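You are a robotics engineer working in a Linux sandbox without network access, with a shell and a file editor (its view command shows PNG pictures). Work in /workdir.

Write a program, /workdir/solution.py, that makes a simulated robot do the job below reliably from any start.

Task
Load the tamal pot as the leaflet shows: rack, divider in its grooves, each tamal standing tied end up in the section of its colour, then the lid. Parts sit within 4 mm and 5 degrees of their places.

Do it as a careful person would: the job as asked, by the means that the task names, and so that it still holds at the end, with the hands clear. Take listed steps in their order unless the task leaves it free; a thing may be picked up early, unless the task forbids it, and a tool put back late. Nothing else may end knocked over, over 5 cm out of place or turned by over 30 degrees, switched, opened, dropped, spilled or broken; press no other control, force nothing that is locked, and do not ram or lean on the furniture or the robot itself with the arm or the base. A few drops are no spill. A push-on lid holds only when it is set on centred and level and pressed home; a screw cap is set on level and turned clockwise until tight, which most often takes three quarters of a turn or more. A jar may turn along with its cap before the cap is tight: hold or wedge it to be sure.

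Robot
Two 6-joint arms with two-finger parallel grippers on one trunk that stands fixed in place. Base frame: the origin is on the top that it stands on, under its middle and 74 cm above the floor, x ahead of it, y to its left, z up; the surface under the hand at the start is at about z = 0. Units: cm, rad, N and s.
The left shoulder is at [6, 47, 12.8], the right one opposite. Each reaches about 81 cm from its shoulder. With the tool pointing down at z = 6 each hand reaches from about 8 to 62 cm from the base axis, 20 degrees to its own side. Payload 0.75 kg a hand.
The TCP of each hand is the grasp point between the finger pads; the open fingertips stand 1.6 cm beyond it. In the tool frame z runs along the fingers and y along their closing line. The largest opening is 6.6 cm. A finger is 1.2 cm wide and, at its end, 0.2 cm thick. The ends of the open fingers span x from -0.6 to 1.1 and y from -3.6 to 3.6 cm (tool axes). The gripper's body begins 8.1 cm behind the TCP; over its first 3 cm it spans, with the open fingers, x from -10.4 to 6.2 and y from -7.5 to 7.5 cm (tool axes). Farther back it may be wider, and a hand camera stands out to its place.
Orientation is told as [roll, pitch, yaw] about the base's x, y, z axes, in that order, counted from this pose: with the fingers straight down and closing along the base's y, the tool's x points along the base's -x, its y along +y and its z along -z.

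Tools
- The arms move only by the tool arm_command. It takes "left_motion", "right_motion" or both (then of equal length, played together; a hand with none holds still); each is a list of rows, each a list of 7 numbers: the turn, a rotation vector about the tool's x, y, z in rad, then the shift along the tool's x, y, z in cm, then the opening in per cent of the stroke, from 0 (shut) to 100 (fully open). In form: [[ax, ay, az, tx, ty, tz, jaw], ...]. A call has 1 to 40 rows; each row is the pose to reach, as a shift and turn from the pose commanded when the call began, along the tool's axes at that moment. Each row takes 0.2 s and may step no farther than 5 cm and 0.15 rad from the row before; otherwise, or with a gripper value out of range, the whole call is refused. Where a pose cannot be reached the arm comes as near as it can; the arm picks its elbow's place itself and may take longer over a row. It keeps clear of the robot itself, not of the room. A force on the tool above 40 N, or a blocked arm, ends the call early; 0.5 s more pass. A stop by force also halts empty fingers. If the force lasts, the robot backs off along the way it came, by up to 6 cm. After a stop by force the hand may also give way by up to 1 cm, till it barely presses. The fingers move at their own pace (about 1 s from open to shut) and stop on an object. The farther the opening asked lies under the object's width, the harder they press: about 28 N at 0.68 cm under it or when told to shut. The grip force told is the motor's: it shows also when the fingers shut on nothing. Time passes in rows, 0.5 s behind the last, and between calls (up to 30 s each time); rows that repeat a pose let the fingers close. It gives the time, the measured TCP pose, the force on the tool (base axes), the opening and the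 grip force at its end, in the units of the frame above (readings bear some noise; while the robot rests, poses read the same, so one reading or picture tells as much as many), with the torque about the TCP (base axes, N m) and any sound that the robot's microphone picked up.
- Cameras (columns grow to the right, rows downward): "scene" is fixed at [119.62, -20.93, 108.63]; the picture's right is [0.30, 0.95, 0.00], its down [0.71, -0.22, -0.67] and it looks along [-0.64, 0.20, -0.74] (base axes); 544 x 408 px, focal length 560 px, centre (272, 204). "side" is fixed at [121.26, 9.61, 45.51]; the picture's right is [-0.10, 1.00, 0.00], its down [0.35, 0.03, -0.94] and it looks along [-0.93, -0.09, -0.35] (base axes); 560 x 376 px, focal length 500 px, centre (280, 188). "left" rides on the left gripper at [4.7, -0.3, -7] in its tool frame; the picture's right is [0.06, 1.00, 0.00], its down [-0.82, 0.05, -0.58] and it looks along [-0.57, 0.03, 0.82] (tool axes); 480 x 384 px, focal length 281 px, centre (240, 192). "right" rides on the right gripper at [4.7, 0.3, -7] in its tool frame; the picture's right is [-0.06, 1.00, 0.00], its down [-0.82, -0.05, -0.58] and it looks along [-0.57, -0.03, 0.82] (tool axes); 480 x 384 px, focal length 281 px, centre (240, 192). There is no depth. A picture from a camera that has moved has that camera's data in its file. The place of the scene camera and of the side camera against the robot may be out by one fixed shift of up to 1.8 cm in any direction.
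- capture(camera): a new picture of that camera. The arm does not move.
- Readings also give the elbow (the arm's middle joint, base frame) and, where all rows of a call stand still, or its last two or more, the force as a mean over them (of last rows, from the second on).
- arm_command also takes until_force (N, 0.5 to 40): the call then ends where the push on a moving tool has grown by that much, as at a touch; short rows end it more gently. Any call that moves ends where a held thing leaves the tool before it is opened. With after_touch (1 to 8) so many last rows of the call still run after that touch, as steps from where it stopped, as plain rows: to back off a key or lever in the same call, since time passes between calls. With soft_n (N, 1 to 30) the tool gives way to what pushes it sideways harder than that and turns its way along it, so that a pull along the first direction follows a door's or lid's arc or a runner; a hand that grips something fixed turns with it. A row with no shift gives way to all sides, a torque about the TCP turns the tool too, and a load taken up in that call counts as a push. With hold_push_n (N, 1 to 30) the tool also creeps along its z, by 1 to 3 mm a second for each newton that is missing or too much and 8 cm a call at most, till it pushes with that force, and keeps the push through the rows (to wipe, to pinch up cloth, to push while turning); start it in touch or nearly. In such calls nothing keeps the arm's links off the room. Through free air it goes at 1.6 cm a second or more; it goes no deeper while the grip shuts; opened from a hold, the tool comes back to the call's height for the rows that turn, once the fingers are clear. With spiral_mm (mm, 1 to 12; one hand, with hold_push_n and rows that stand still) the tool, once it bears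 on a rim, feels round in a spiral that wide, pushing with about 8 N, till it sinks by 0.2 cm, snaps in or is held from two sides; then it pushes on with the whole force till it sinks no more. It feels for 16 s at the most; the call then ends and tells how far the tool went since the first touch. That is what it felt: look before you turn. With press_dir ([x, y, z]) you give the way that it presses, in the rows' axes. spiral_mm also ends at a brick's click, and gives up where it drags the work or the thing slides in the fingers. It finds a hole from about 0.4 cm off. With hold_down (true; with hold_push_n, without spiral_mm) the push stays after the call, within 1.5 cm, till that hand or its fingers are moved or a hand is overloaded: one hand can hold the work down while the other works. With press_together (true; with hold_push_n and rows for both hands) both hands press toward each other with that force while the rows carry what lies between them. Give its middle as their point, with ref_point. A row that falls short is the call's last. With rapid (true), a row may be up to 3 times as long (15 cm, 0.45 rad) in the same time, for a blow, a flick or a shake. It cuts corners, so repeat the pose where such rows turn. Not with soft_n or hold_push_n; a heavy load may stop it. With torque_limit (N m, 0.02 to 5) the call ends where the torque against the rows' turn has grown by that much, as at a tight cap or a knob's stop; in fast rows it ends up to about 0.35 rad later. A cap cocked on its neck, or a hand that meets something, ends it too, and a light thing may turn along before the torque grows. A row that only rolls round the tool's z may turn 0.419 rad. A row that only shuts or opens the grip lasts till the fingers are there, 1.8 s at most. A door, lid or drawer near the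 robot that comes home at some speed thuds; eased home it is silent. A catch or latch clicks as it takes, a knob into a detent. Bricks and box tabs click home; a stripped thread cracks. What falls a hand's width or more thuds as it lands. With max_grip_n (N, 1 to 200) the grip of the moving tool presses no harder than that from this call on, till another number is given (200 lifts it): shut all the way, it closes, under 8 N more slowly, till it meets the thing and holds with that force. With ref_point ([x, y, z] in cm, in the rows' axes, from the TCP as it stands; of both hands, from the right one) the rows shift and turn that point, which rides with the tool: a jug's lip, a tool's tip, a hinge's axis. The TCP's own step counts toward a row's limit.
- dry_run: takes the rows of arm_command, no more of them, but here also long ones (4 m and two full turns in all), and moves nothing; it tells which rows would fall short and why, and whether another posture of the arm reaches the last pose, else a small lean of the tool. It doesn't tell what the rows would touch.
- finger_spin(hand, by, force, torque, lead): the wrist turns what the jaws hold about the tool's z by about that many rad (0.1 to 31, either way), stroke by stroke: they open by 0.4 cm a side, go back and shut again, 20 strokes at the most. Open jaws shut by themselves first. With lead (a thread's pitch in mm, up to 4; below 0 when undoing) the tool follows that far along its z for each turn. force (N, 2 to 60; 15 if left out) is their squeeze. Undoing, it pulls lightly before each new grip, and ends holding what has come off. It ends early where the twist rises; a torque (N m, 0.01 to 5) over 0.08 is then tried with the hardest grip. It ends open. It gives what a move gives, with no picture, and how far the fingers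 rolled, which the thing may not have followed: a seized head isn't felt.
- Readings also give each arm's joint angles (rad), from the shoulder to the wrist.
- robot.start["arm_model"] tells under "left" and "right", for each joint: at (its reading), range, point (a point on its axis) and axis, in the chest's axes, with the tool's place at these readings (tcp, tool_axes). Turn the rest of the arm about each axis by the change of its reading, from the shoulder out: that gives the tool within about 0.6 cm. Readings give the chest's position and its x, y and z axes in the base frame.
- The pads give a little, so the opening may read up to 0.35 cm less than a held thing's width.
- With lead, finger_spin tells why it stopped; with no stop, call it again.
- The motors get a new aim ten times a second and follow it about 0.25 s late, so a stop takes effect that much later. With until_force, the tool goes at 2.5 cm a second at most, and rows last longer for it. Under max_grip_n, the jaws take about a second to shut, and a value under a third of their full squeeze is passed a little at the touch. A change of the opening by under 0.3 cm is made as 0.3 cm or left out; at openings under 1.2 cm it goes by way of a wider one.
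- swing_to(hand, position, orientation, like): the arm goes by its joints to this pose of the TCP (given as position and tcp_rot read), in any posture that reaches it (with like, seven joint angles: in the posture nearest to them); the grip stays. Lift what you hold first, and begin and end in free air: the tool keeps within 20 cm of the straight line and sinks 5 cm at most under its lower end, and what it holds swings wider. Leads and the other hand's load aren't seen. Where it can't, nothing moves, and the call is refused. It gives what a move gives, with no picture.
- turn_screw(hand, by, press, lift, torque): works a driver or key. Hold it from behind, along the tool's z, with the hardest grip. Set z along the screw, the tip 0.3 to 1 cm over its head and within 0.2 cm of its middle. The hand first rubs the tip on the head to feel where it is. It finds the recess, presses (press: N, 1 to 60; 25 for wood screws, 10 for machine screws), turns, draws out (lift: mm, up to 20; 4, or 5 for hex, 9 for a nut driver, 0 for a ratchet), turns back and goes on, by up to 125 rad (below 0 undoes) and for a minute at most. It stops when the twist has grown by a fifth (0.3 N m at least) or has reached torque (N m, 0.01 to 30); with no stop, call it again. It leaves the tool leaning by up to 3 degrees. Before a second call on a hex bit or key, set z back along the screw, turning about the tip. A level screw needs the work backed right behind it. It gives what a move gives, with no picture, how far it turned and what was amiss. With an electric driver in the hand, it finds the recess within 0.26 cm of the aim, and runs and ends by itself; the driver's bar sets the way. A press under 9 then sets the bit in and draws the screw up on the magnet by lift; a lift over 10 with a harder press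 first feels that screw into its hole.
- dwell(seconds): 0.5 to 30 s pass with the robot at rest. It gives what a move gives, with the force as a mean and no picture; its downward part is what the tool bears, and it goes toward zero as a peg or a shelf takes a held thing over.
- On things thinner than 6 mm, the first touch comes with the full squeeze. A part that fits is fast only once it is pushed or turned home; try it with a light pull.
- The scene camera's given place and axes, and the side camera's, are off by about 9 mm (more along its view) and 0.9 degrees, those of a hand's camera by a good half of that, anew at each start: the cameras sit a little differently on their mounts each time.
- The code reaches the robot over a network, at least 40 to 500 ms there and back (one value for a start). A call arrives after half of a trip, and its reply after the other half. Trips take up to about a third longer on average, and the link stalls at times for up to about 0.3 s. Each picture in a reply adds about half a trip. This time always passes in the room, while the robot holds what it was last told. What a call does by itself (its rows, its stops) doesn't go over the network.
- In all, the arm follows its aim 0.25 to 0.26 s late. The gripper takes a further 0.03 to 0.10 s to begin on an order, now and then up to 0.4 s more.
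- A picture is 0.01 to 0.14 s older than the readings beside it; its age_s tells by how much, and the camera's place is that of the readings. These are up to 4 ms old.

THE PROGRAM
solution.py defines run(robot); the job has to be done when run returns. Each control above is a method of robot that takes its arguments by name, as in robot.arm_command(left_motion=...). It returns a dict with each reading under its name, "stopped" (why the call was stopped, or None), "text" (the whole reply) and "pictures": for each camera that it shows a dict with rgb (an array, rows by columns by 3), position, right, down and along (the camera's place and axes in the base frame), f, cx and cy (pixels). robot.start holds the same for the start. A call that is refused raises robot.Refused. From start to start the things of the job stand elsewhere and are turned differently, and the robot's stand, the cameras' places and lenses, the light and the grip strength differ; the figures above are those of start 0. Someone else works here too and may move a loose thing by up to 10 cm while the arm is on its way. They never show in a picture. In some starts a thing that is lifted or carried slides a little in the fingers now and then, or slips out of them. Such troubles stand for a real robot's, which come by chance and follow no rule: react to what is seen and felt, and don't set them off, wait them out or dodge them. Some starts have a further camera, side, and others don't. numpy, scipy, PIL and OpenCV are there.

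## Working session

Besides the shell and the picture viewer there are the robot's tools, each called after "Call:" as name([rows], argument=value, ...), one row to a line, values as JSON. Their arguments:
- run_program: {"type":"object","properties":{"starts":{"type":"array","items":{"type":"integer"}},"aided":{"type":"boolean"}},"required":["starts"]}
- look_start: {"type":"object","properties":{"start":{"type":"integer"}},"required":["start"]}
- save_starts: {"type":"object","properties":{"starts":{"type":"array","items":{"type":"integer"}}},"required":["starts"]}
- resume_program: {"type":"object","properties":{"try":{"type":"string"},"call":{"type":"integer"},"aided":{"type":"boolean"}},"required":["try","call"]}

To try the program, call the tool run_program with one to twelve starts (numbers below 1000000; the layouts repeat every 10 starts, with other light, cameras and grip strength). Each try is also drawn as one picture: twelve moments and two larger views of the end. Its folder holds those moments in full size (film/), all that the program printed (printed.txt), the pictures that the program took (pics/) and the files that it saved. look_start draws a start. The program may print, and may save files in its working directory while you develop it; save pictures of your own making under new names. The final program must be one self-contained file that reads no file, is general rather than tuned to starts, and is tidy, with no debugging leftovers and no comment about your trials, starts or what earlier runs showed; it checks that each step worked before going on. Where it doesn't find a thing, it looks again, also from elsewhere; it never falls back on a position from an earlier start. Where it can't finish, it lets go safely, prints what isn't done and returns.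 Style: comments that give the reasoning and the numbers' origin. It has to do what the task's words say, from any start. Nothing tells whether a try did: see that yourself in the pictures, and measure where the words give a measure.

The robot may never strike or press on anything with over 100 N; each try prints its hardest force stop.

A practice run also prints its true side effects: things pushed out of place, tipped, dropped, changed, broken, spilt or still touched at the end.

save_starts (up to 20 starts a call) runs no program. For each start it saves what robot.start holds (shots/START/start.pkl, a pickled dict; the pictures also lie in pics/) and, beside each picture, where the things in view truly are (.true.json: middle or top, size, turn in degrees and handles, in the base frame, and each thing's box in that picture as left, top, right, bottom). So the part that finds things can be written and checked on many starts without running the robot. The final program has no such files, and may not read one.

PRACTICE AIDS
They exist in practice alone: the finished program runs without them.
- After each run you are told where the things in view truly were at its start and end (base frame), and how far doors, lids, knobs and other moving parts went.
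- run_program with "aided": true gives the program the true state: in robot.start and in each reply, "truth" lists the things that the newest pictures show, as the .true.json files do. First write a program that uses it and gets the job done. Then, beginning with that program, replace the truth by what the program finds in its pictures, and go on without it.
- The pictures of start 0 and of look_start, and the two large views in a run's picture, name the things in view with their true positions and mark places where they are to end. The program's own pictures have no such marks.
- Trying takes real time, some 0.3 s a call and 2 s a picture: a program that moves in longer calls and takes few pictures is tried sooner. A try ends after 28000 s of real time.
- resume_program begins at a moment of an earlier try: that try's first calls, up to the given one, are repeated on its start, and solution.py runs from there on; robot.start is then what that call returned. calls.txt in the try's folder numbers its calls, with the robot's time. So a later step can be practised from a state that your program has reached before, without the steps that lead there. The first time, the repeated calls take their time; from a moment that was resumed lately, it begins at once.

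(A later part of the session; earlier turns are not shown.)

```bash
cd /workdir && cat src/p8_job.py
```

```text
# ---------------------------------------------------------------- the job

class Job(Scout):
    PATIENCE = 14       # steps in a row that bring no part home

    def __init__(self, robot):
        super().__init__(robot)
        self.batches = [[self.rack], [self.divider], *(self.tamales[k:k + 3] for k in (0, 3, 6)), [self.lid]]
        self.done, self.surveyed = set(), False
        self.stirred = False    # whether the tamales in the pot need another look
        self.stuck, self.askew = set(), set()   # stray tamales that no arm could take, and those that are left so

    # ------------------------------------------------------------ taking and letting go

    def post_watcher(self, arm, part, hold, end, target):
        """A load hides its goal from its own hand's camera, so the other hand watches from the side."""
        poses = [(pose @ hold).shifted(rise * UP) for pose in (part.pose, end) for rise in (0, max(part.LIFT, 8))]
        angles = [q for q in map(arm.reach, poses) if q is not None] + [arm.hand.q]
        keep_off = np.vstack([arm.balls(q, part.OPENING) for q in angles] + [(*target + 7 * UP, 9)])
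        return self.view(self.other(arm), target, 30, 30, (0, 20, -20)[part.tries % 3], keep_off)

    def pick(self, arm, part, hold):
        """Close on a part and lift it; gives how far it has slid in the fingers.

        It is looked at again at each step, since it may have been moved.
        """
        arm.opening = part.opening(hold)
        self.travel(arm, part.hover(part.pose, hold))
        self.sure.discard(part)
        if not self.see(arm.look(), part):
            raise Failed(f"the {part.name} is no longer where it was")
        arm.settle(part.hover(part.pose, hold), part.PAD, 0.25)
        arm.move(part.pose @ hold, speed=6.0)
        self.see(arm.look(), part)
        arm.settle(part.pose @ hold, part.PAD, 0.13, 5)
        gap = arm.grip(0.0, part.FORCE)
        note('|gap', gap)  #D
        if not part.GAPS[0] < gap < part.GAPS[1]:
            raise Failed(f"the fingers didn't close on the {part.name}")
        aside = 0 * UP if part.frame.parent or part in self.tamales else self.planner.sidestep(arm, part)
        arm.load, arm.load_gap, part.origin = part, gap, part.pose.shifted(aside)
        self.put(part, part.pose, spread_of(0.15, 1.5, 1.5), arm.hand)
        pinch = part.frame.local.inverse()(part.PAD)
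        way = [1.2 * UP] * bool(aside.any()) + [aside + self.planner.lift(arm, part, arm.pose) * UP]
        arm.move(*map(arm.pose.shifted, way), speed=7.0)
        # Fingers that hold a thin part read much as empty ones.
        self.check_load(arm, [arm.look()], must_show=gap < 1)
        return norm(part.frame.local(pinch) - part.PAD)

    def check_load(self, arm, pictures, must_show):
        part = arm.load
        note('|gap', arm.hand.gap)  #D
        if not arm.holding:
            raise Failed(f"the {part.name} has slipped out")
        if not self.see_load(arm, pictures) and must_show:
            raise Failed(f"the {part.name} isn't seen in the fingers")

    def carrying(self, arm, pose):
        """The tool's pose that gives the load this pose."""
        return pose @ arm.load.frame.local.inverse()

    def let_go(self, arm, pose, parent=None):
        """Open, and draw the fingers up off the load, which comes to rest at that pose."""
        part, arm.load = arm.load, None
        self.put(part, pose, spread_of([0.2, 0.2, 0.1], 1, 2), parent)
        arm.grip(max(part.OPENING, arm.hand.gap + 1.15))
        arm.move(part.hover(pose, pose.inverse() @ arm.pose), speed=6.0)

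    def arrived(self, arm, pose, goal):
        """Whether the load, at that pose, has come down to its goal. One that is held up also wedges the fingers apart."""
        return (arm.holding and arm.hand.gap < arm.load_gap + 0.4
                and pose.t[2] < goal.t[2] + arm.load.HANG and (goal.inverse() @ pose).tilt < 3.5)

    def set_down(self, arm, pose):
        """Bring the load to rest at a pose on the board, or where it was taken from."""
        part = arm.load
        self.see_load(arm, [arm.look()])
        if norm((part.pose.t - pose.t)[:2]) > 1.5:
            tool = self.carrying(arm, pose)
            self.travel(arm, tool.shifted(self.planner.lift(arm, part, tool) * UP))
            self.see_load(arm, [arm.look()])
        # A tamal may catch on its pocket's edge; then it is raised and lowered again.
        for attempt in range(3):
            if attempt:
                arm.move(arm.pose.shifted(2.5 * UP), speed=5.0)
            for height in (2.5, -0.1):
                if part.pose.t[2] > pose.t[2] + height:
                    self.see(self.other(arm).look(), part)
                    arm.settle(self.carrying(arm, pose).shifted((part.pose.t[2] - pose.t[2]) * UP), part.frame.local.t, 0.18, 3)
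                    with contextlib.suppress(Failed):
                        arm.move(self.carrying(arm, pose).shifted(height * UP), speed=4.0, learn=False, until_force=12)
                    self.see_load(arm, [arm.look()])
            note('|down', part.pose.t - pose.t, (pose.inverse() @ part.pose).tilt)  #D
            if not arm.holding or self.arrived(arm, part.pose, pose):
                break
        self.let_go(arm, pose, self.pot.frame if self.over_pot(pose.t) else None)

    def free(self, arm):
        """Leave the hand empty, open and raised, whatever has gone wrong. A load goes back where it came from."""
        if arm.holding:
            with contextlib.suppress(Failed):
                self.set_down(arm, arm.load.origin)
        if arm.holding:
            with contextlib.suppress(Failed):
                arm.move(arm.pose.shifted((BOARD - arm.load.pose.t[2]) * UP), speed=3.0, learn=False, until_force=10)
        if arm.load:
            self.lose(arm.load)
            arm.load = None
        with contextlib.suppress(Failed):
            if arm.opening == 0:
                arm.grip(max(Tamal.OPENING, arm.hand.gap + 1.15))
            if arm.pose.t[2] < 16:
                arm.move(arm.pose.shifted(5 * UP), speed=6.0)

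    # ------------------------------------------------------------ into the pot; poses are in the pot's frame

    def watch(self, arm, entering=False):
        """Look at the load and the pot from both hands."""
        pictures = [self.other(arm).look(), arm.look()]
        self.pot.frame.loosen(spread_of([0.03, 0.03, 0], 0, 0.2))
        seen = [self.see(picture, self.pot) for picture in pictures]
        # The lid may hide too much of it for a fit. Even so it scores 0.5 in its place, and under 0.4 if moved.
        if entering and not any(seen) and self.sight.search(pictures[0], self.pot, self.pot.pose, 0.4)[0] < 0.43:
            self.sure.discard(self.pot)
            raise Failed("the pot is no longer where it was")
        if arm.load is self.divider:
            self.rack.frame.loosen(spread_of([0.08, 0.08, 0], 0.2, 0.5))
            for picture in pictures:
                self.see(picture, self.rack)
        # A tamal may be hard to see down in the pot, but it keeps the fingers apart.
        self.check_load(arm, pictures, must_show=not isinstance(arm.load, Tamal))
        pose = self.in_pot(arm.load)  #D
        note('|at', pose.t, 'tilt', np.degrees(pose.R[:2, 2]), 'yaw %.1f' % pose.yaw, arm.reply[arm.side + '_force'])  #D

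    def loading(self, arm, pose):
        return self.carrying(arm, self.pot.pose @ pose)

    def staged(self, arm, seat, stage):
        """The load's pose at the end of a stage."""
        outward = -unit(seat.R @ arm.load.frame.local.inverse().t * [1, 1, 0])
        place = self.in_pot(self.rack)(Rack.HEIGHT * UP) if stage.on_post else seat.t
        return Pose(turn(np.cross(UP, outward) * np.radians(stage.tilt)) @ seat.R,
                    place * [1, 1, 0] + stage.shift * outward + stage.height * UP)

    def sink(self, arm, start, end, circle):
        """Lower the load. Circling lets it find its way past an edge before it bears on it hard."""
        if circle:
            count, angles = int((start.t[2] - end.t[2]) / 0.05), [arm.hand.q]
            for k in range(1, count + 1):
                pose = start.toward(end, k / count).shifted(circle * min(1, k / 3, (count - k) / 3) * heading(55 * k))
                angles.append(arm.hand.angles_for(self.loading(arm, pose), angles[-1]))
                if angles[-1] is None:
                    raise Failed(f"the {arm.side} arm can't reach into the pot")
            arm.drive(angles[1:], learn=False)
            return
        # The arm gives 7 N for each cm that it is held up, so a long way down needs a guard.
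        guard = dict(until_force=18) if start.t[2] - end.t[2] > 3 else {}
        for _ in range(3):
            arm.move(self.loading(arm, end), speed=5.0, learn=False, **guard)
            if abs(self.in_pot(arm.load).t[2] - end.t[2]) < 0.25:
                return

    def land(self, arm, seat):
        """Set the load down from just above its seat. True if it has come to rest there."""
        part, last = arm.load, arm.load.STAGES[-1]
        arm.settle(self.loading(arm, self.staged(arm, seat, last)), part.frame.local.t, part.PLAY, 3)
        for _ in range(2):
            for _ in range(5):
                arm.move(self.loading(arm, seat), speed=3.0, learn=False)
                miss = self.in_pot(part).t - seat.t
                note('|land', miss)  #D
                if miss[2] < 0.4 * part.HANG and norm(miss[:2]) < part.PLAY:
                    break
            if last.watched:
                self.watch(arm)
            if not self.arrived(arm, self.in_pot(part), seat):
                return False
            if norm((self.in_pot(part).t - seat.t)[:2]) < part.PLAY + 0.06:
                break
        return True

    def insert(self, arm, seat):
        """Lower the load to its seat in stages; where it catches, draw back, level it and begin again."""
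        part, entry = arm.load, arm.load.STAGES[0]
        self.travel(arm, self.loading(arm, self.staged(arm, seat, entry)))
        for attempt in range(part.ATTEMPTS):
            self.watch(arm, entering=True)
            start = self.staged(arm, seat, entry)
            arm.settle(self.loading(arm, start), part.frame.local.t, part.AIM)
            for stage in part.STAGES[1:]:
                end = self.staged(arm, seat, stage)
                note('|to', end.t)  #D
                self.sink(arm, start, end, stage.circle * (1 + attempt / 10))
                if stage.watched:
                    self.watch(arm)
                if not self.arrived(arm, self.in_pot(part), end):
                    break
                start = end
            else:
                if self.land(arm, seat):
                    return
            note('|CAUGHT')  #D
            arm.move(arm.pose.shifted((entry.height - self.in_pot(part).t[2]) * UP), speed=4.0)
        raise Failed(f"the {part.name} doesn't go in")

    # ------------------------------------------------------------ the steps

    def load(self, part, plan):
        """Bring a part home, and see that it sits right once the fingers are off it."""
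        _, arm, hold, seat = plan
        note('\n== %s risk %.1f %s yaw %.0f lean %.0f seat %.0f' % (part.name, plan.risk, arm.side, bearing((part.pose @ hold).R[:, 1]) - 90, 180 - hold.tilt, seat.yaw), part.pose.t)  #D
        picture = self.post_watcher(arm, part, hold, self.pot.pose @ seat, self.pot.pose(12 * UP))
        part.tries += 1
        if not self.see(picture, self.pot):
            self.sure.discard(self.pot)
            raise Failed("the pot is no longer where it was")
        if self.pick(arm, part, hold) > 0.9:
            raise Failed(f"the {part.name} has slid too far to be put in")
        self.stirred = part in self.tamales
        self.insert(arm, seat)
        pose = self.in_pot(part)
        self.let_go(arm, self.pot.pose @ Pose(turn_z(pose.yaw), (*pose.t[:2], part.REST)), self.pot.frame)
        seen = [self.see(picture, part) for picture in (self.other(arm).look(), arm.look())]
        pose = self.in_pot(part)
        note('|home', pose.t, 'tilt', np.degrees(pose.R[:2, 2]), 'yaw %.1f' % pose.yaw)  #D
        if not any(seen) or not part.is_home(pose):
            raise Failed(f"the {part.name} isn't seen to sit right")
        self.done.add(part)
        self.stirred = part in self.tamales and self.done.issuperset(self.tamales)

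    def rescue(self, tamal):
        """Stand a tamal that can't go straight into the pot on a free spot of the board. False if it can't be had."""
        # The board has no hollows, so what lies between two things' places is on it.
        places = [self.pot.pose.t] + [(part.origin or part.pose).t for part in (self.rack, self.divider, self.lid) if part.frame]
        spots = [(a + b)[:2] / 2 for a, b in itertools.combinations_with_replacement(places, 2)]
        _, arm, hold, end = self.planner.rescue(tamal, spots, self.pot)
        if arm:
            note('\n== RESCUE %s risk %.1f %s lean %.0f at %.1f tool' % (tamal.name, _, arm.side, 180 - hold.tilt, hold(tamal.PAD)[2]), (tamal.pose @ hold).R[:, 2], 'end', end.t, end.tilt, (end @ hold).R[:, 2])  #D
            self.post_watcher(arm, tamal, hold, end, end.t + 5 * UP)
            self.pick(arm, tamal, hold)
            # It swings in the fingers as it comes off its support, so the true hold may call for another end.
            self.set_down(arm, self.planner.footing(arm, tamal, [(tamal.frame.local.inverse(), 0)], spots, self.pot).end or end)
        return bool(arm)

    def inspect(self):
        """See that the tamales in the pot still stand in their places; any other is to be done again."""
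        unseen = self.done.intersection(self.tamales) - self.askew
        for picture in self.views(self.pot.pose.t) if unseen else ():
            self.see(picture, self.pot)
            for tamal in [tamal for tamal in self.tamales if tamal in unseen]:
                tamal.frame.loosen(spread_of([0.1, 0.1, 0], 1, 0))
                if self.see(picture, tamal) and tamal.is_home(self.in_pot(tamal)):
                    unseen.remove(tamal)
            if not unseen:
                break
        self.done -= unseen
        self.sure -= unseen
        self.stirred = False

    def allot_slots(self, batch):
        """Fill a row from far to near, so that the hand never passes low over the earlier ones."""
        section = self.pot.pose @ batch[0].section
        free = [slot for slot in Tamal.SLOTS if slot not in [tamal.slot for tamal in self.done.intersection(batch)]]
        for tamal in set(batch) - self.done:
            shoulder = self.nearest_arm(tamal.pose.t).chain.shoulder
            if tamal.frame.parent:
                tamal.slot = min(free, key=lambda slot: norm(section((*slot, 0)) - tamal.pose.t))
            else:
                tamal.slot = max(free, key=lambda slot: norm(section((*slot, 0)) - shoulder))

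    def put_off(self, batch, strays):
        """Leave a row for later: those of another colour may be in the way, and the order among tamales does no harm."""
        self.batches.remove(batch)
        self.batches.insert(-1, batch)
        # One that can't be had a second time, but stands in its own section, is no reason to leave the pot open.
        for tamal in self.stuck.intersection(strays):
            if tamal.in_section(self.in_pot(tamal)):
                self.askew.add(tamal)
                self.done.add(tamal)
                self.stirred = True
        self.stuck.update(strays)

    def step(self):
        """Do the next thing that the leaflet's order and the present state call for."""
        if not self.surveyed:
            self.survey()
            self.surveyed = True
        self.glance()
        batch = next(batch for batch in self.batches if not self.done.issuperset(batch))
        waiting = [part for part in batch if part not in self.done]
        for thing in (self.pot, *waiting):
            if thing not in self.sure:
                self.find(thing)
        tamales = batch[0] in self.tamales
        if tamales:
            self.allot_slots(batch)
        for part in waiting:
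            if part.is_home(self.in_pot(part)):
                self.done.add(part)
                return
        strays = [part for part in waiting if tamales and (part.frame.parent or part.pose.tilt > 20)]
        if any(self.rescue(tamal) for tamal in strays):
            return
        if self.stirred:
            self.inspect()
            return
        plans = {part: self.planner.stance(part, part.pose, self.pot) for part in waiting if part not in strays}
        # One that has been handled before may stand less safely, so it goes first.
        part = min(plans, key=lambda part: plans[part].risk - 20 * bool(part.origin), default=None)
        if part and plans[part].arm:
            self.load(part, plans[part])
        elif not (tamales and any(self.rescue(tamal) for tamal in plans)):
            self.sure -= set(waiting)
            if tamales:
                self.put_off(batch, strays)
            # The elbow passes close over the leaflet, whose bulk is drawn generously.
            self.leaflet.berth = max(-0.5, self.leaflet.berth - 0.5)
            raise Failed(f"no arm can take the {waiting[0].name}")

    def work(self):
        idle = most = 0
        while self.lid not in self.done and idle < self.PATIENCE:
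            try:
                self.step()
            except Failed as trouble:
                note('\nTROUBLE')  #D
                print(f"Beginning anew: {trouble}.")
                for arm in self.arms:
                    self.free(arm)
            idle = 0 if len(self.done) > most else idle + 1
            most = max(most, len(self.done))

    def finish(self):
        """Take the hands away, and tell how far the job has got."""
        for arm in self.arms:
            self.free(arm)
            with contextlib.suppress(Failed):
                self.make_way(arm, self.pot.pose.t if self.pot.frame else self.WORK_AREA[0])
        undone = [part.name for batch in self.batches for part in batch if part not in self.done - self.askew]
        print("Not in place: " + ", ".join(undone) + "." if undone else "The pot is loaded and closed.")


def run(robot):
    job = Job(robot)
    job.begin()
    try:
        job.work()
    except Missing as missing:
        print(f"Giving up: {missing}.")
    job.finish()
```

```bash
cd /workdir && cat src/p0_doc.py src/p2_state.py src/p6_plan.py
```

```text
"""Load the tamal pot as its leaflet shows: rack, divider, the green, red and pink tamales, lid.

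The fits leave about a millimetre, while the arms' readings are off by several millimetres and
degrees. So nothing is placed by the readings alone. The outlines of the known shapes are fitted to
the pictures, which finds the things and calibrates the arms and cameras in one estimate. One hand
carries a part while the other watches it from the side; every grip, descent and release is
checked, and after any trouble the hands are freed, the part is looked for and the step begins anew.

Lengths are in cm and angles in degrees, except for joint angles and rotation vectors (rad).
"""


# ---------------------------------------------------------------- what is known, and how well

class Belief:
    """One Gaussian over all unknowns: the joints' errors, the cameras' seats and the things' poses.

    Every picture refines it (an iterated Kalman filter), so looking at a thing of known shape
    both finds that thing and calibrates the arm that carries the camera.
    """

    def __init__(self):
        self.x, self.P = np.zeros(0), np.zeros((0, 0))

    def add(self, spread):
        block = slice(len(self.x), len(self.x) + len(spread))
        self.x, self.P = np.pad(self.x, (0, len(spread))), np.pad(self.P, (0, len(spread)))
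        self.forget(block, spread)
        return block

    def forget(self, block, spread):
        self.x[block], self.P[block], self.P[:, block] = 0, 0, 0
        self.P[block, block] = np.diag(np.square(spread))

    def fade(self, block, keep, spread):
        """Let a block drift: it keeps that share of its value and tends toward the given spread."""
        self.x[block] *= keep
        self.P[block] *= keep
        self.P[:, block] *= keep
        self.P[block, block] += np.diag(np.square(spread)) * (1 - keep ** 2)


def spread_of(shift, tilt, yaw):
    """Spreads of a pose from cm (one number, or x, y and z) and degrees."""
    return np.r_[np.broadcast_to(shift, 3), np.radians([tilt, tilt, yaw])]


class Frame:
    """An uncertain pose in the room, or on its parent: a hand or another frame."""

    def __init__(self, belief, pose, spread, parent=None):
        self.belief, self.block = belief, belief.add(spread)
        self.seat(pose, spread, parent)

    def seat(self, pose, spread, parent=None):
        self.guess, self.parent = pose, parent
        self.belief.forget(self.block, spread)

    def reorient(self, R, spread):
        """Take these axes, and keep what is known of the place."""
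        self.guess = Pose(R, self.guess.t)
        self.belief.forget(slice(self.block.start + 3, self.block.stop), spread[3:])

    def loosen(self, spread):
        self.belief.P[self.block, self.block] += np.diag(np.square(spread))

    @property
    def local(self):
        x = self.belief.x[self.block]
        return Pose(turn(x[3:]) @ self.guess.R, self.guess.t + x[:3])

    @property
    def pose(self):
        return self.locate()[0]

    def locate(self):
        """The pose in the room, and the twist (turn, shift at the origin) that each unknown gives it."""
        above, twists = self.parent.locate() if self.parent else (Pose(), np.zeros((6, len(self.belief.x))))
        pose = above @ self.local
        twists[:, self.block] = np.block([[np.zeros((3, 3)), above.R], [above.R, np.cross(pose.t, above.R.T).T]])
        return pose, twists


class Camera(Frame):
    """Each has a colour cast of its own, for which the board's wood is the yardstick."""
    wood = np.tile([0.55, -0.85], (10, 1))      # samples of its chroma; at first, the usual one


class Hand:
    """Where a hand truly is, given its motors' readings q.

    The tool lies up to 6 degrees from where it is read. That is modelled per joint as a fixed
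    offset, a sag that grows with the weight's lever, and a rest that holds only near one posture.
    """
    OFFSET = np.radians([1.0, 1.5, 1.5, 2.0, 2.0, 2.0])
    SAG = np.radians([0.01, 0.02, 0.03, 0.08, 0.08, 0.01])      # per cm of lever
    REST = np.radians([0.12, 0.15, 0.2, 0.4, 0.4, 0.3])

    def __init__(self, belief, start, side):
        self.belief, self.side, self.chain = belief, side, Chain(start, side)
        self.offset, self.sag, self.rest = (belief.add(s) for s in (self.OFFSET, self.SAG, self.REST))
        self.q = self.chain.at
        self.read(start)
        self.mount = tool_reading(start, side).inverse() @ camera_reading(start["pictures"][side])
        # The camera sits a third of a degree off its given place, 3.5 mm across its view and twice that along it.
        self.camera = Camera(belief, self.mount, spread_of(0.55, 0.35, 0.35), self)

    def read(self, reply):
        self.gap = reply[self.side + "_finger_gap"]
        self.follow(tool_reading(reply, self.side), np.array(reply[self.side + "_joint angles"])[Chain.JOINTS])

    def follow(self, tool, q):
        """Take the angles from the tool's reading, which has more digits than theirs."""
        exact = self.chain.inverse(tool, q)
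        self.take_posture(q if exact is None else exact)

    def take_posture(self, q):
        self.belief.fade(self.rest, np.exp(-norm(q - self.q) / 2.0), self.REST)
        self.q = q

    def levers(self, q):
        """Gravity's lever about each joint; the weight is taken to lie at the last joint."""
        _, points, axes = self.chain.forward(q)
        return np.sum(np.cross(points[5] - points, -UP) * axes, axis=1)

    def errors(self, q):
        x = self.belief.x
        return x[self.offset] + x[self.sag] * self.levers(q) + x[self.rest]

    def locate(self):
        pose, points, axes = self.chain.forward(self.q + self.errors(self.q))
        per_joint = np.vstack([axes.T, np.cross(points, axes).T])
        twists = np.zeros((6, len(self.belief.x)))
        twists[:, self.offset] = twists[:, self.rest] = per_joint
        twists[:, self.sag] = per_joint * self.levers(self.q)
        return pose, twists

    @property
    def pose(self):
        return self.locate()[0]

    def angles_for(self, pose, near):
        """The motor readings at which the tool truly has this pose, or None."""
        q = self.chain.inverse(pose, near)
        return None if q is None else q - self.errors(q - self.errors(q))


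def camera_reading(data):
    return Pose(nearest_rotation(np.array([data["right"], data["down"], data["along"]]).T), data["position"])


# ---------------------------------------------------------------- where the arms may go

Surroundings = collections.namedtuple("Surroundings", "cylinders balls ground")
# How a part is carried: by which arm, with the tool at which pose in its frame, and to which pose.
Plan = collections.namedtuple("Plan", "risk arm hold end", defaults=(None, None, None))


class Planner:
    """Chooses grips, viewpoints and ways by how much room they leave."""
    TRUNK = ((0, 0, 9, 6.0), (-1, 0, 35, 3.5), (-5, 0, 99, 3.5))    # upright cylinders, like a thing's BULK

    def __init__(self, things, arms):
        self.things, self.arms, self.fixtures = things, arms, list(self.TRUNK)

    def surroundings(self, arm, ignore=None, other_arm=True):
        """The cylinders (x, y, top, radius) and balls (x, y, z, radius) that an arm must avoid, and the ground."""
        carried = [each.load for each in self.arms]
        cylinders = [self.fixtures] + [thing.cylinders(thing.pose) for thing in self.things if thing not in (ignore, *carried)]
        other = self.arms[arm is self.arms[0]]
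        # A tamal may have rolled off the board.
        ground = min(BOARD, ignore.middle(ignore.pose)[2] - 1.45) if ignore else BOARD
        return Surroundings(np.vstack(cylinders), other.balls(other.hand.q, other.hand.gap)[:None if other_arm else 0], ground)

    @staticmethod
    def room(arm, q, gap, surroundings, load=None):
        """The free distance round each ball of the arm and each slice of its load."""
        cylinders, others, ground = surroundings
        balls = arm.balls(q, gap)
        parts = np.c_[balls, np.zeros(len(balls))]
        if load:
            # A level slice is a disc; as the load tips, it turns into a ball.
            bulk = np.vstack([load.BULK, np.array(load.BULK) * [1, 1, 0, 1]])
            pose = arm.chain.forward(q + arm.hand.errors(q))[0] @ load.frame.local
            ball = bulk[:, 3] * np.sin(np.radians(pose.tilt))
            parts = np.vstack([parts, np.c_[pose(bulk[:, :3]), ball, bulk[:, 3] - ball]])
        beside = norm(parts[:, None, :2] - cylinders[:, :2]) - cylinders[:, 3] - parts[:, 4:]
        above = parts[:, 2:3] - cylinders[:, 2]
        free = np.minimum(np.maximum(beside, above), 0) + np.hypot(np.maximum(beside, 0), np.maximum(above, 0))
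        # The other arm's true place is less sure than a thing's, and the robot itself wants a berth there.
        between = norm(parts[:, None, :3] - others[:, :3]) - others[:, 3] - parts[:, 4:] - 2.0
        # Nor does it let the hand come much within 8 cm of the axis of its own shoulder.
        own = np.where(np.arange(len(parts)) < arm.HAND_BALLS, norm(parts[:, :2] - arm.chain.shoulder[:2]) - 7.5, np.inf)
        return np.c_[free, between, own, parts[:, 2] - ground].min(axis=1) - parts[:, 3]

    def risk(self, arm, pose, gap, surroundings):
        """Grows near things, full stretch, a joint's end or a shunned posture; infinite if the pose can't be taken."""
        q = arm.reach(pose)
        if q is None or norm((pose.t - arm.chain.shoulder)[:2]) < 13:       # there the hand would meet its own arm
            return np.inf
        room = self.room(arm, q, gap, surroundings)
        ends = np.minimum(q - arm.chain.low, arm.chain.high - q)
        if room.min() < 0 or ends.min() < 0.02:
            return np.inf
        return (np.exp(-room).sum() + 8 * np.exp(-arm.slack(pose) / 1.5) + 3 * np.exp(-ends / 0.07).sum()
                + sum(20 * np.exp(-norm(q - shunned) / 0.4) for shunned in arm.shunned))

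    @staticmethod
    def lift(arm, part, tool):
        """How far a part goes straight up from this pose of the tool: by its LIFT, if the arm's reach allows."""
        return next((rise for rise in np.arange(part.LIFT, 2.5, -1.5) if arm.slack(tool.shifted(rise * UP)) > 1.5), 2.5)

    def sidestep(self, arm, part):
        """The least level shift that takes a wide part out from under the pot's handle and off its neighbours."""
        own, others = part.cylinders(part.pose), self.surroundings(arm, part).cylinders
        shifts = grid(*[np.arange(-5, 5.1, 0.5)] * 2, [0])
        room = np.array([np.min(norm(own[:, None, :2] + shift[:2] - others[:, :2]) - own[:, 3:] - others[:, 3])
                         for shift in shifts])
        shifts = shifts[np.argsort(norm(shifts) + 5 * np.maximum(1.5 - room, 0))]
        return next((shift for shift in shifts if arm.slack(arm.pose.shifted(shift + part.LIFT * UP)) > 0.5), 0 * UP)

    def fetches(self, arm, part, start, holds, limit):
        """Those holds, with their risk, by which the arm can take up the part from that pose for less than the limit()."""
        around = self.surroundings(arm, part, other_arm=False)
        for hold, risk in holds:
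            pick = start @ hold
            if abs(pick.R[2, 1]) < 0.5 and pick.R[2, 2] < -0.3:     # closing about level, and from above
                lift = self.lift(arm, part, pick)
                risk += part.LIFT - lift
                for pose in (pick, max(part.hover(start, hold), pick.shifted(lift * UP), key=lambda pose: pose.t[2])):
                    if risk < limit():
                        risk += self.risk(arm, pose, part.opening(hold), around)
                if risk < limit():
                    yield hold, risk

    def stance(self, part, start, pot):
        """The best way to carry a part from that pose into the pot; the end is its pose in the pot's frame."""
        best, vessel = Plan(np.inf), pot.pose
        yaw = (vessel.inverse() @ start).yaw
        for arm in self.arms:
            around = self.surroundings(arm, part, other_arm=False)
            for hold, fetching in self.fetches(arm, part, start, part.holds(), lambda: best.risk):
                for seat in part.seats(yaw, hold):
                    risk = fetching + abs(wrap(seat.yaw - yaw)) / 90 * isinstance(part, (Rack, Lid))
                    for rise in (part.STAGES[0].height - part.REST, 0):
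                        if risk < best.risk:
                            risk += self.risk(arm, (vessel @ seat @ hold).shifted(rise * UP), part.OPENING, around)
                    if risk < best.risk:
                        best = Plan(risk, arm, hold, seat)
        return best

    def footing(self, arm, tamal, holds, spots, pot, best=Plan(np.inf)):
        """The best way to stand a tamal on one of the spots by one of the holds.

        Failing that, it is left there tipped by one or two quarter turns, to be taken anew by a better hold.
        """
        @functools.cache
        def onward(x, y, yaw):
            return self.stance(tamal, Pose(turn_z(yaw), (x, y, BOARD)), pot).risk

        @functools.cache
        def retake(x, y, toward_foot):
            """A hand that leans toward a lying tamal's foot stays above the board as it stands it up."""
            poses = [Pose(tool_axes(toward_foot, lean), (x, y, BOARD + 2.3)) for lean in (15, 45)]
            alone = around._replace(balls=around.balls[:0])
            return min(50, *(self.risk(each, pose, arm.STROKE, alone) for each in self.arms for pose in poses))

        around = self.surroundings(arm, tamal, other_arm=bool(arm.load))._replace(ground=BOARD)
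        for tip, (hold, fetching), spot in itertools.product((0, 1, -1, 2), holds, spots):
            lying, middle = tip % 2, tamal.HEIGHT / 2
            room = np.min(norm(around.cylinders[:, :2] - spot) - around.cylinders[:, 3]) - 4 - 3 * lying
            attitude = Pose(turn(tip * np.pi / 2 * hold.R[:, 1]), (1.5 if lying else middle) * UP) @ Pose(t=-middle * UP)
            for yaw in range(0, 360, 30) if room > 0 and (attitude @ hold).R[2, 2] < 0.1 else ():
                end = Pose(turn_z(yaw), (*spot, BOARD)) @ attitude
                # In the spots' middle it can't roll off the board if it topples.
                risk = fetching + 25 * abs(tip) + 3 * np.exp(-room) + norm(spot - np.mean(spots, axis=0)) / 3
                for rise in (0, self.lift(arm, tamal, end @ hold)):
                    if risk < best.risk:
                        risk += self.risk(arm, (end @ hold).shifted(rise * UP), tamal.opening(hold), around)
                if risk < best.risk and tip != 2:
                    risk += (retake(*spot, 15 * round(bearing(-end.R[:, 2]) / 15)) if lying else onward(*spot, yaw % 180)) / 2
                if risk < best.risk:
                    best = Plan(risk, arm, hold, end)
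        return best

    def rescue(self, tamal, spots, pot):
        """The best way to take up a tamal in any attitude and give it a footing."""
        best = Plan(np.inf)
        for arm in self.arms:
            holds = self.fetches(arm, tamal, tamal.pose, tamal.rescue_holds(), lambda: best.risk)
            best = self.footing(arm, tamal, sorted(holds, key=lambda hold: hold[1])[:60], spots, pot, best)
        return best

    def safest(self, arm, choices, keep_off=None):
        """Of (cost, pose) choices for an empty hand, the pose of least cost and risk.

        It keeps off the given balls instead of the other arm's present ones.
        """
        cylinders, others, ground = self.surroundings(arm)
        # There is no need for close quarters here, and the arm may not be calibrated yet.
        around = cylinders + [0, 0, 1.5, 1.5], (others if keep_off is None else keep_off) + [0, 0, 0, 1.5], ground
        best = (np.inf, None)
        for cost, pose in sorted(choices, key=lambda choice: choice[0]):
            if cost < best[0]:
                best = min(best, (cost + self.risk(arm, pose, arm.STROKE, around), pose), key=lambda choice: choice[0])
        if best[1] is None:
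            raise Failed(f"the {arm.side} hand finds no free place")
        return best[1]

    def viewpoint(self, arm, target, distance, lean=0, aside=0, keep_off=None):
        """A pose from which the hand's camera sees the target just above the fingertips.

        The hand leans about that much, and heads that far aside of straight away from its shoulder.
        """
        choices, mount = [], arm.hand.mount
        for turned, leaning, farther in itertools.product(range(-75, 76, 15), range(-30, 51, 10), (0, 4, 8, -4)):
            R = tool_axes(bearing(target - arm.chain.shoulder) + turned, leaning)
            pose = Pose(R, target - R @ (mount.t + (distance + farther) * mount.R @ unit(np.array([0, -0.15, 1]))))
            choices.append((abs(turned - aside) / 45 + abs(leaning - lean) / 25 + abs(farther) / 8, pose))
        return self.safest(arm, choices, keep_off)

    def parking(self, arm, place):
        """A raised pose near the hand's present one, but well away from a place."""
        choices, shoulder = [], arm.chain.shoulder * [1, 1, 0]
        for turned, radius, height in itertools.product(range(-60, 61, 15), (25, 32, 40), (28, 34, 40)):
            way = bearing(arm.pose.t - shoulder) + turned
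            pose = Pose(tool_axes(way, 20), shoulder + radius * heading(way) + height * UP)
            choices.append((norm(pose.t - arm.pose.t) / 20 + max(0, 30 - norm((pose.t - place)[:2])) / 2, pose))
        return self.safest(arm, choices)

    def way(self, arm, goal, speed):
        """Motor angles for the shortest way to a pose that leaves 2 cm, or else the roomiest one."""
        start, around, gap = arm.pose, self.surroundings(arm), max(arm.hand.gap, arm.opening)
        best = (-np.inf, None)
        for rise, pull, bend in [(None, 0, 0)] + list(itertools.product((0, 4, 9, 15), (0, 7, 14, -7), (0, 1))):
            stops = [goal]
            if rise is not None:
                # Up, across and down; a hand near full stretch has to draw in as it rises.
                top = max(start.t[2], goal.t[2]) + rise
                stops = [self.raised(arm, end, top, pull) for end in (start, goal)] + stops
            if any(stop is None for stop in stops) or (bend and arm.load and not isinstance(arm.load, Tamal)):
                continue
            here, legs = start, [arm.hand.q[None]]
            for i, stop in enumerate(stops):
                leg = arm.swing(legs[-1][-1], stop) if bend and i == 1 else arm.route(here, legs[-1][-1], stop, speed)
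                if leg is None:
                    break
                here = stop
                legs.append(leg)
            else:
                angles = np.vstack(legs)
                room = np.array([self.room(arm, q, gap, around, arm.load) for q in angles])
                # No part needs more room on the way than it has at an end.
                spare = (room - np.minimum(2.0, np.minimum(room[0], room[-1]) - 0.3)).min()
                if spare >= 0:
                    return angles[1:]
                if room.min() > min(0.5, room[0].min()) - 0.2 and spare > best[0]:
                    best = (spare, angles[1:])
        if best[1] is None:
            raise Failed(f"the {arm.side} arm finds no free way")
        return best[1]

    @staticmethod
    def raised(arm, pose, top, pull):
        """That pose at another height, drawn toward the shoulder by pull at least and as far as its reach demands."""
        inward = unit((arm.chain.shoulder - pose.t) * [1, 1, 0])
        for more in range(0, 21, 2):
            stop = pose.shifted((top - pose.t[2]) * UP + (pull + more) * inward)
            if arm.slack(stop) > min(1.5, arm.slack(pose)) - 0.01:
                return stop
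        return None
```

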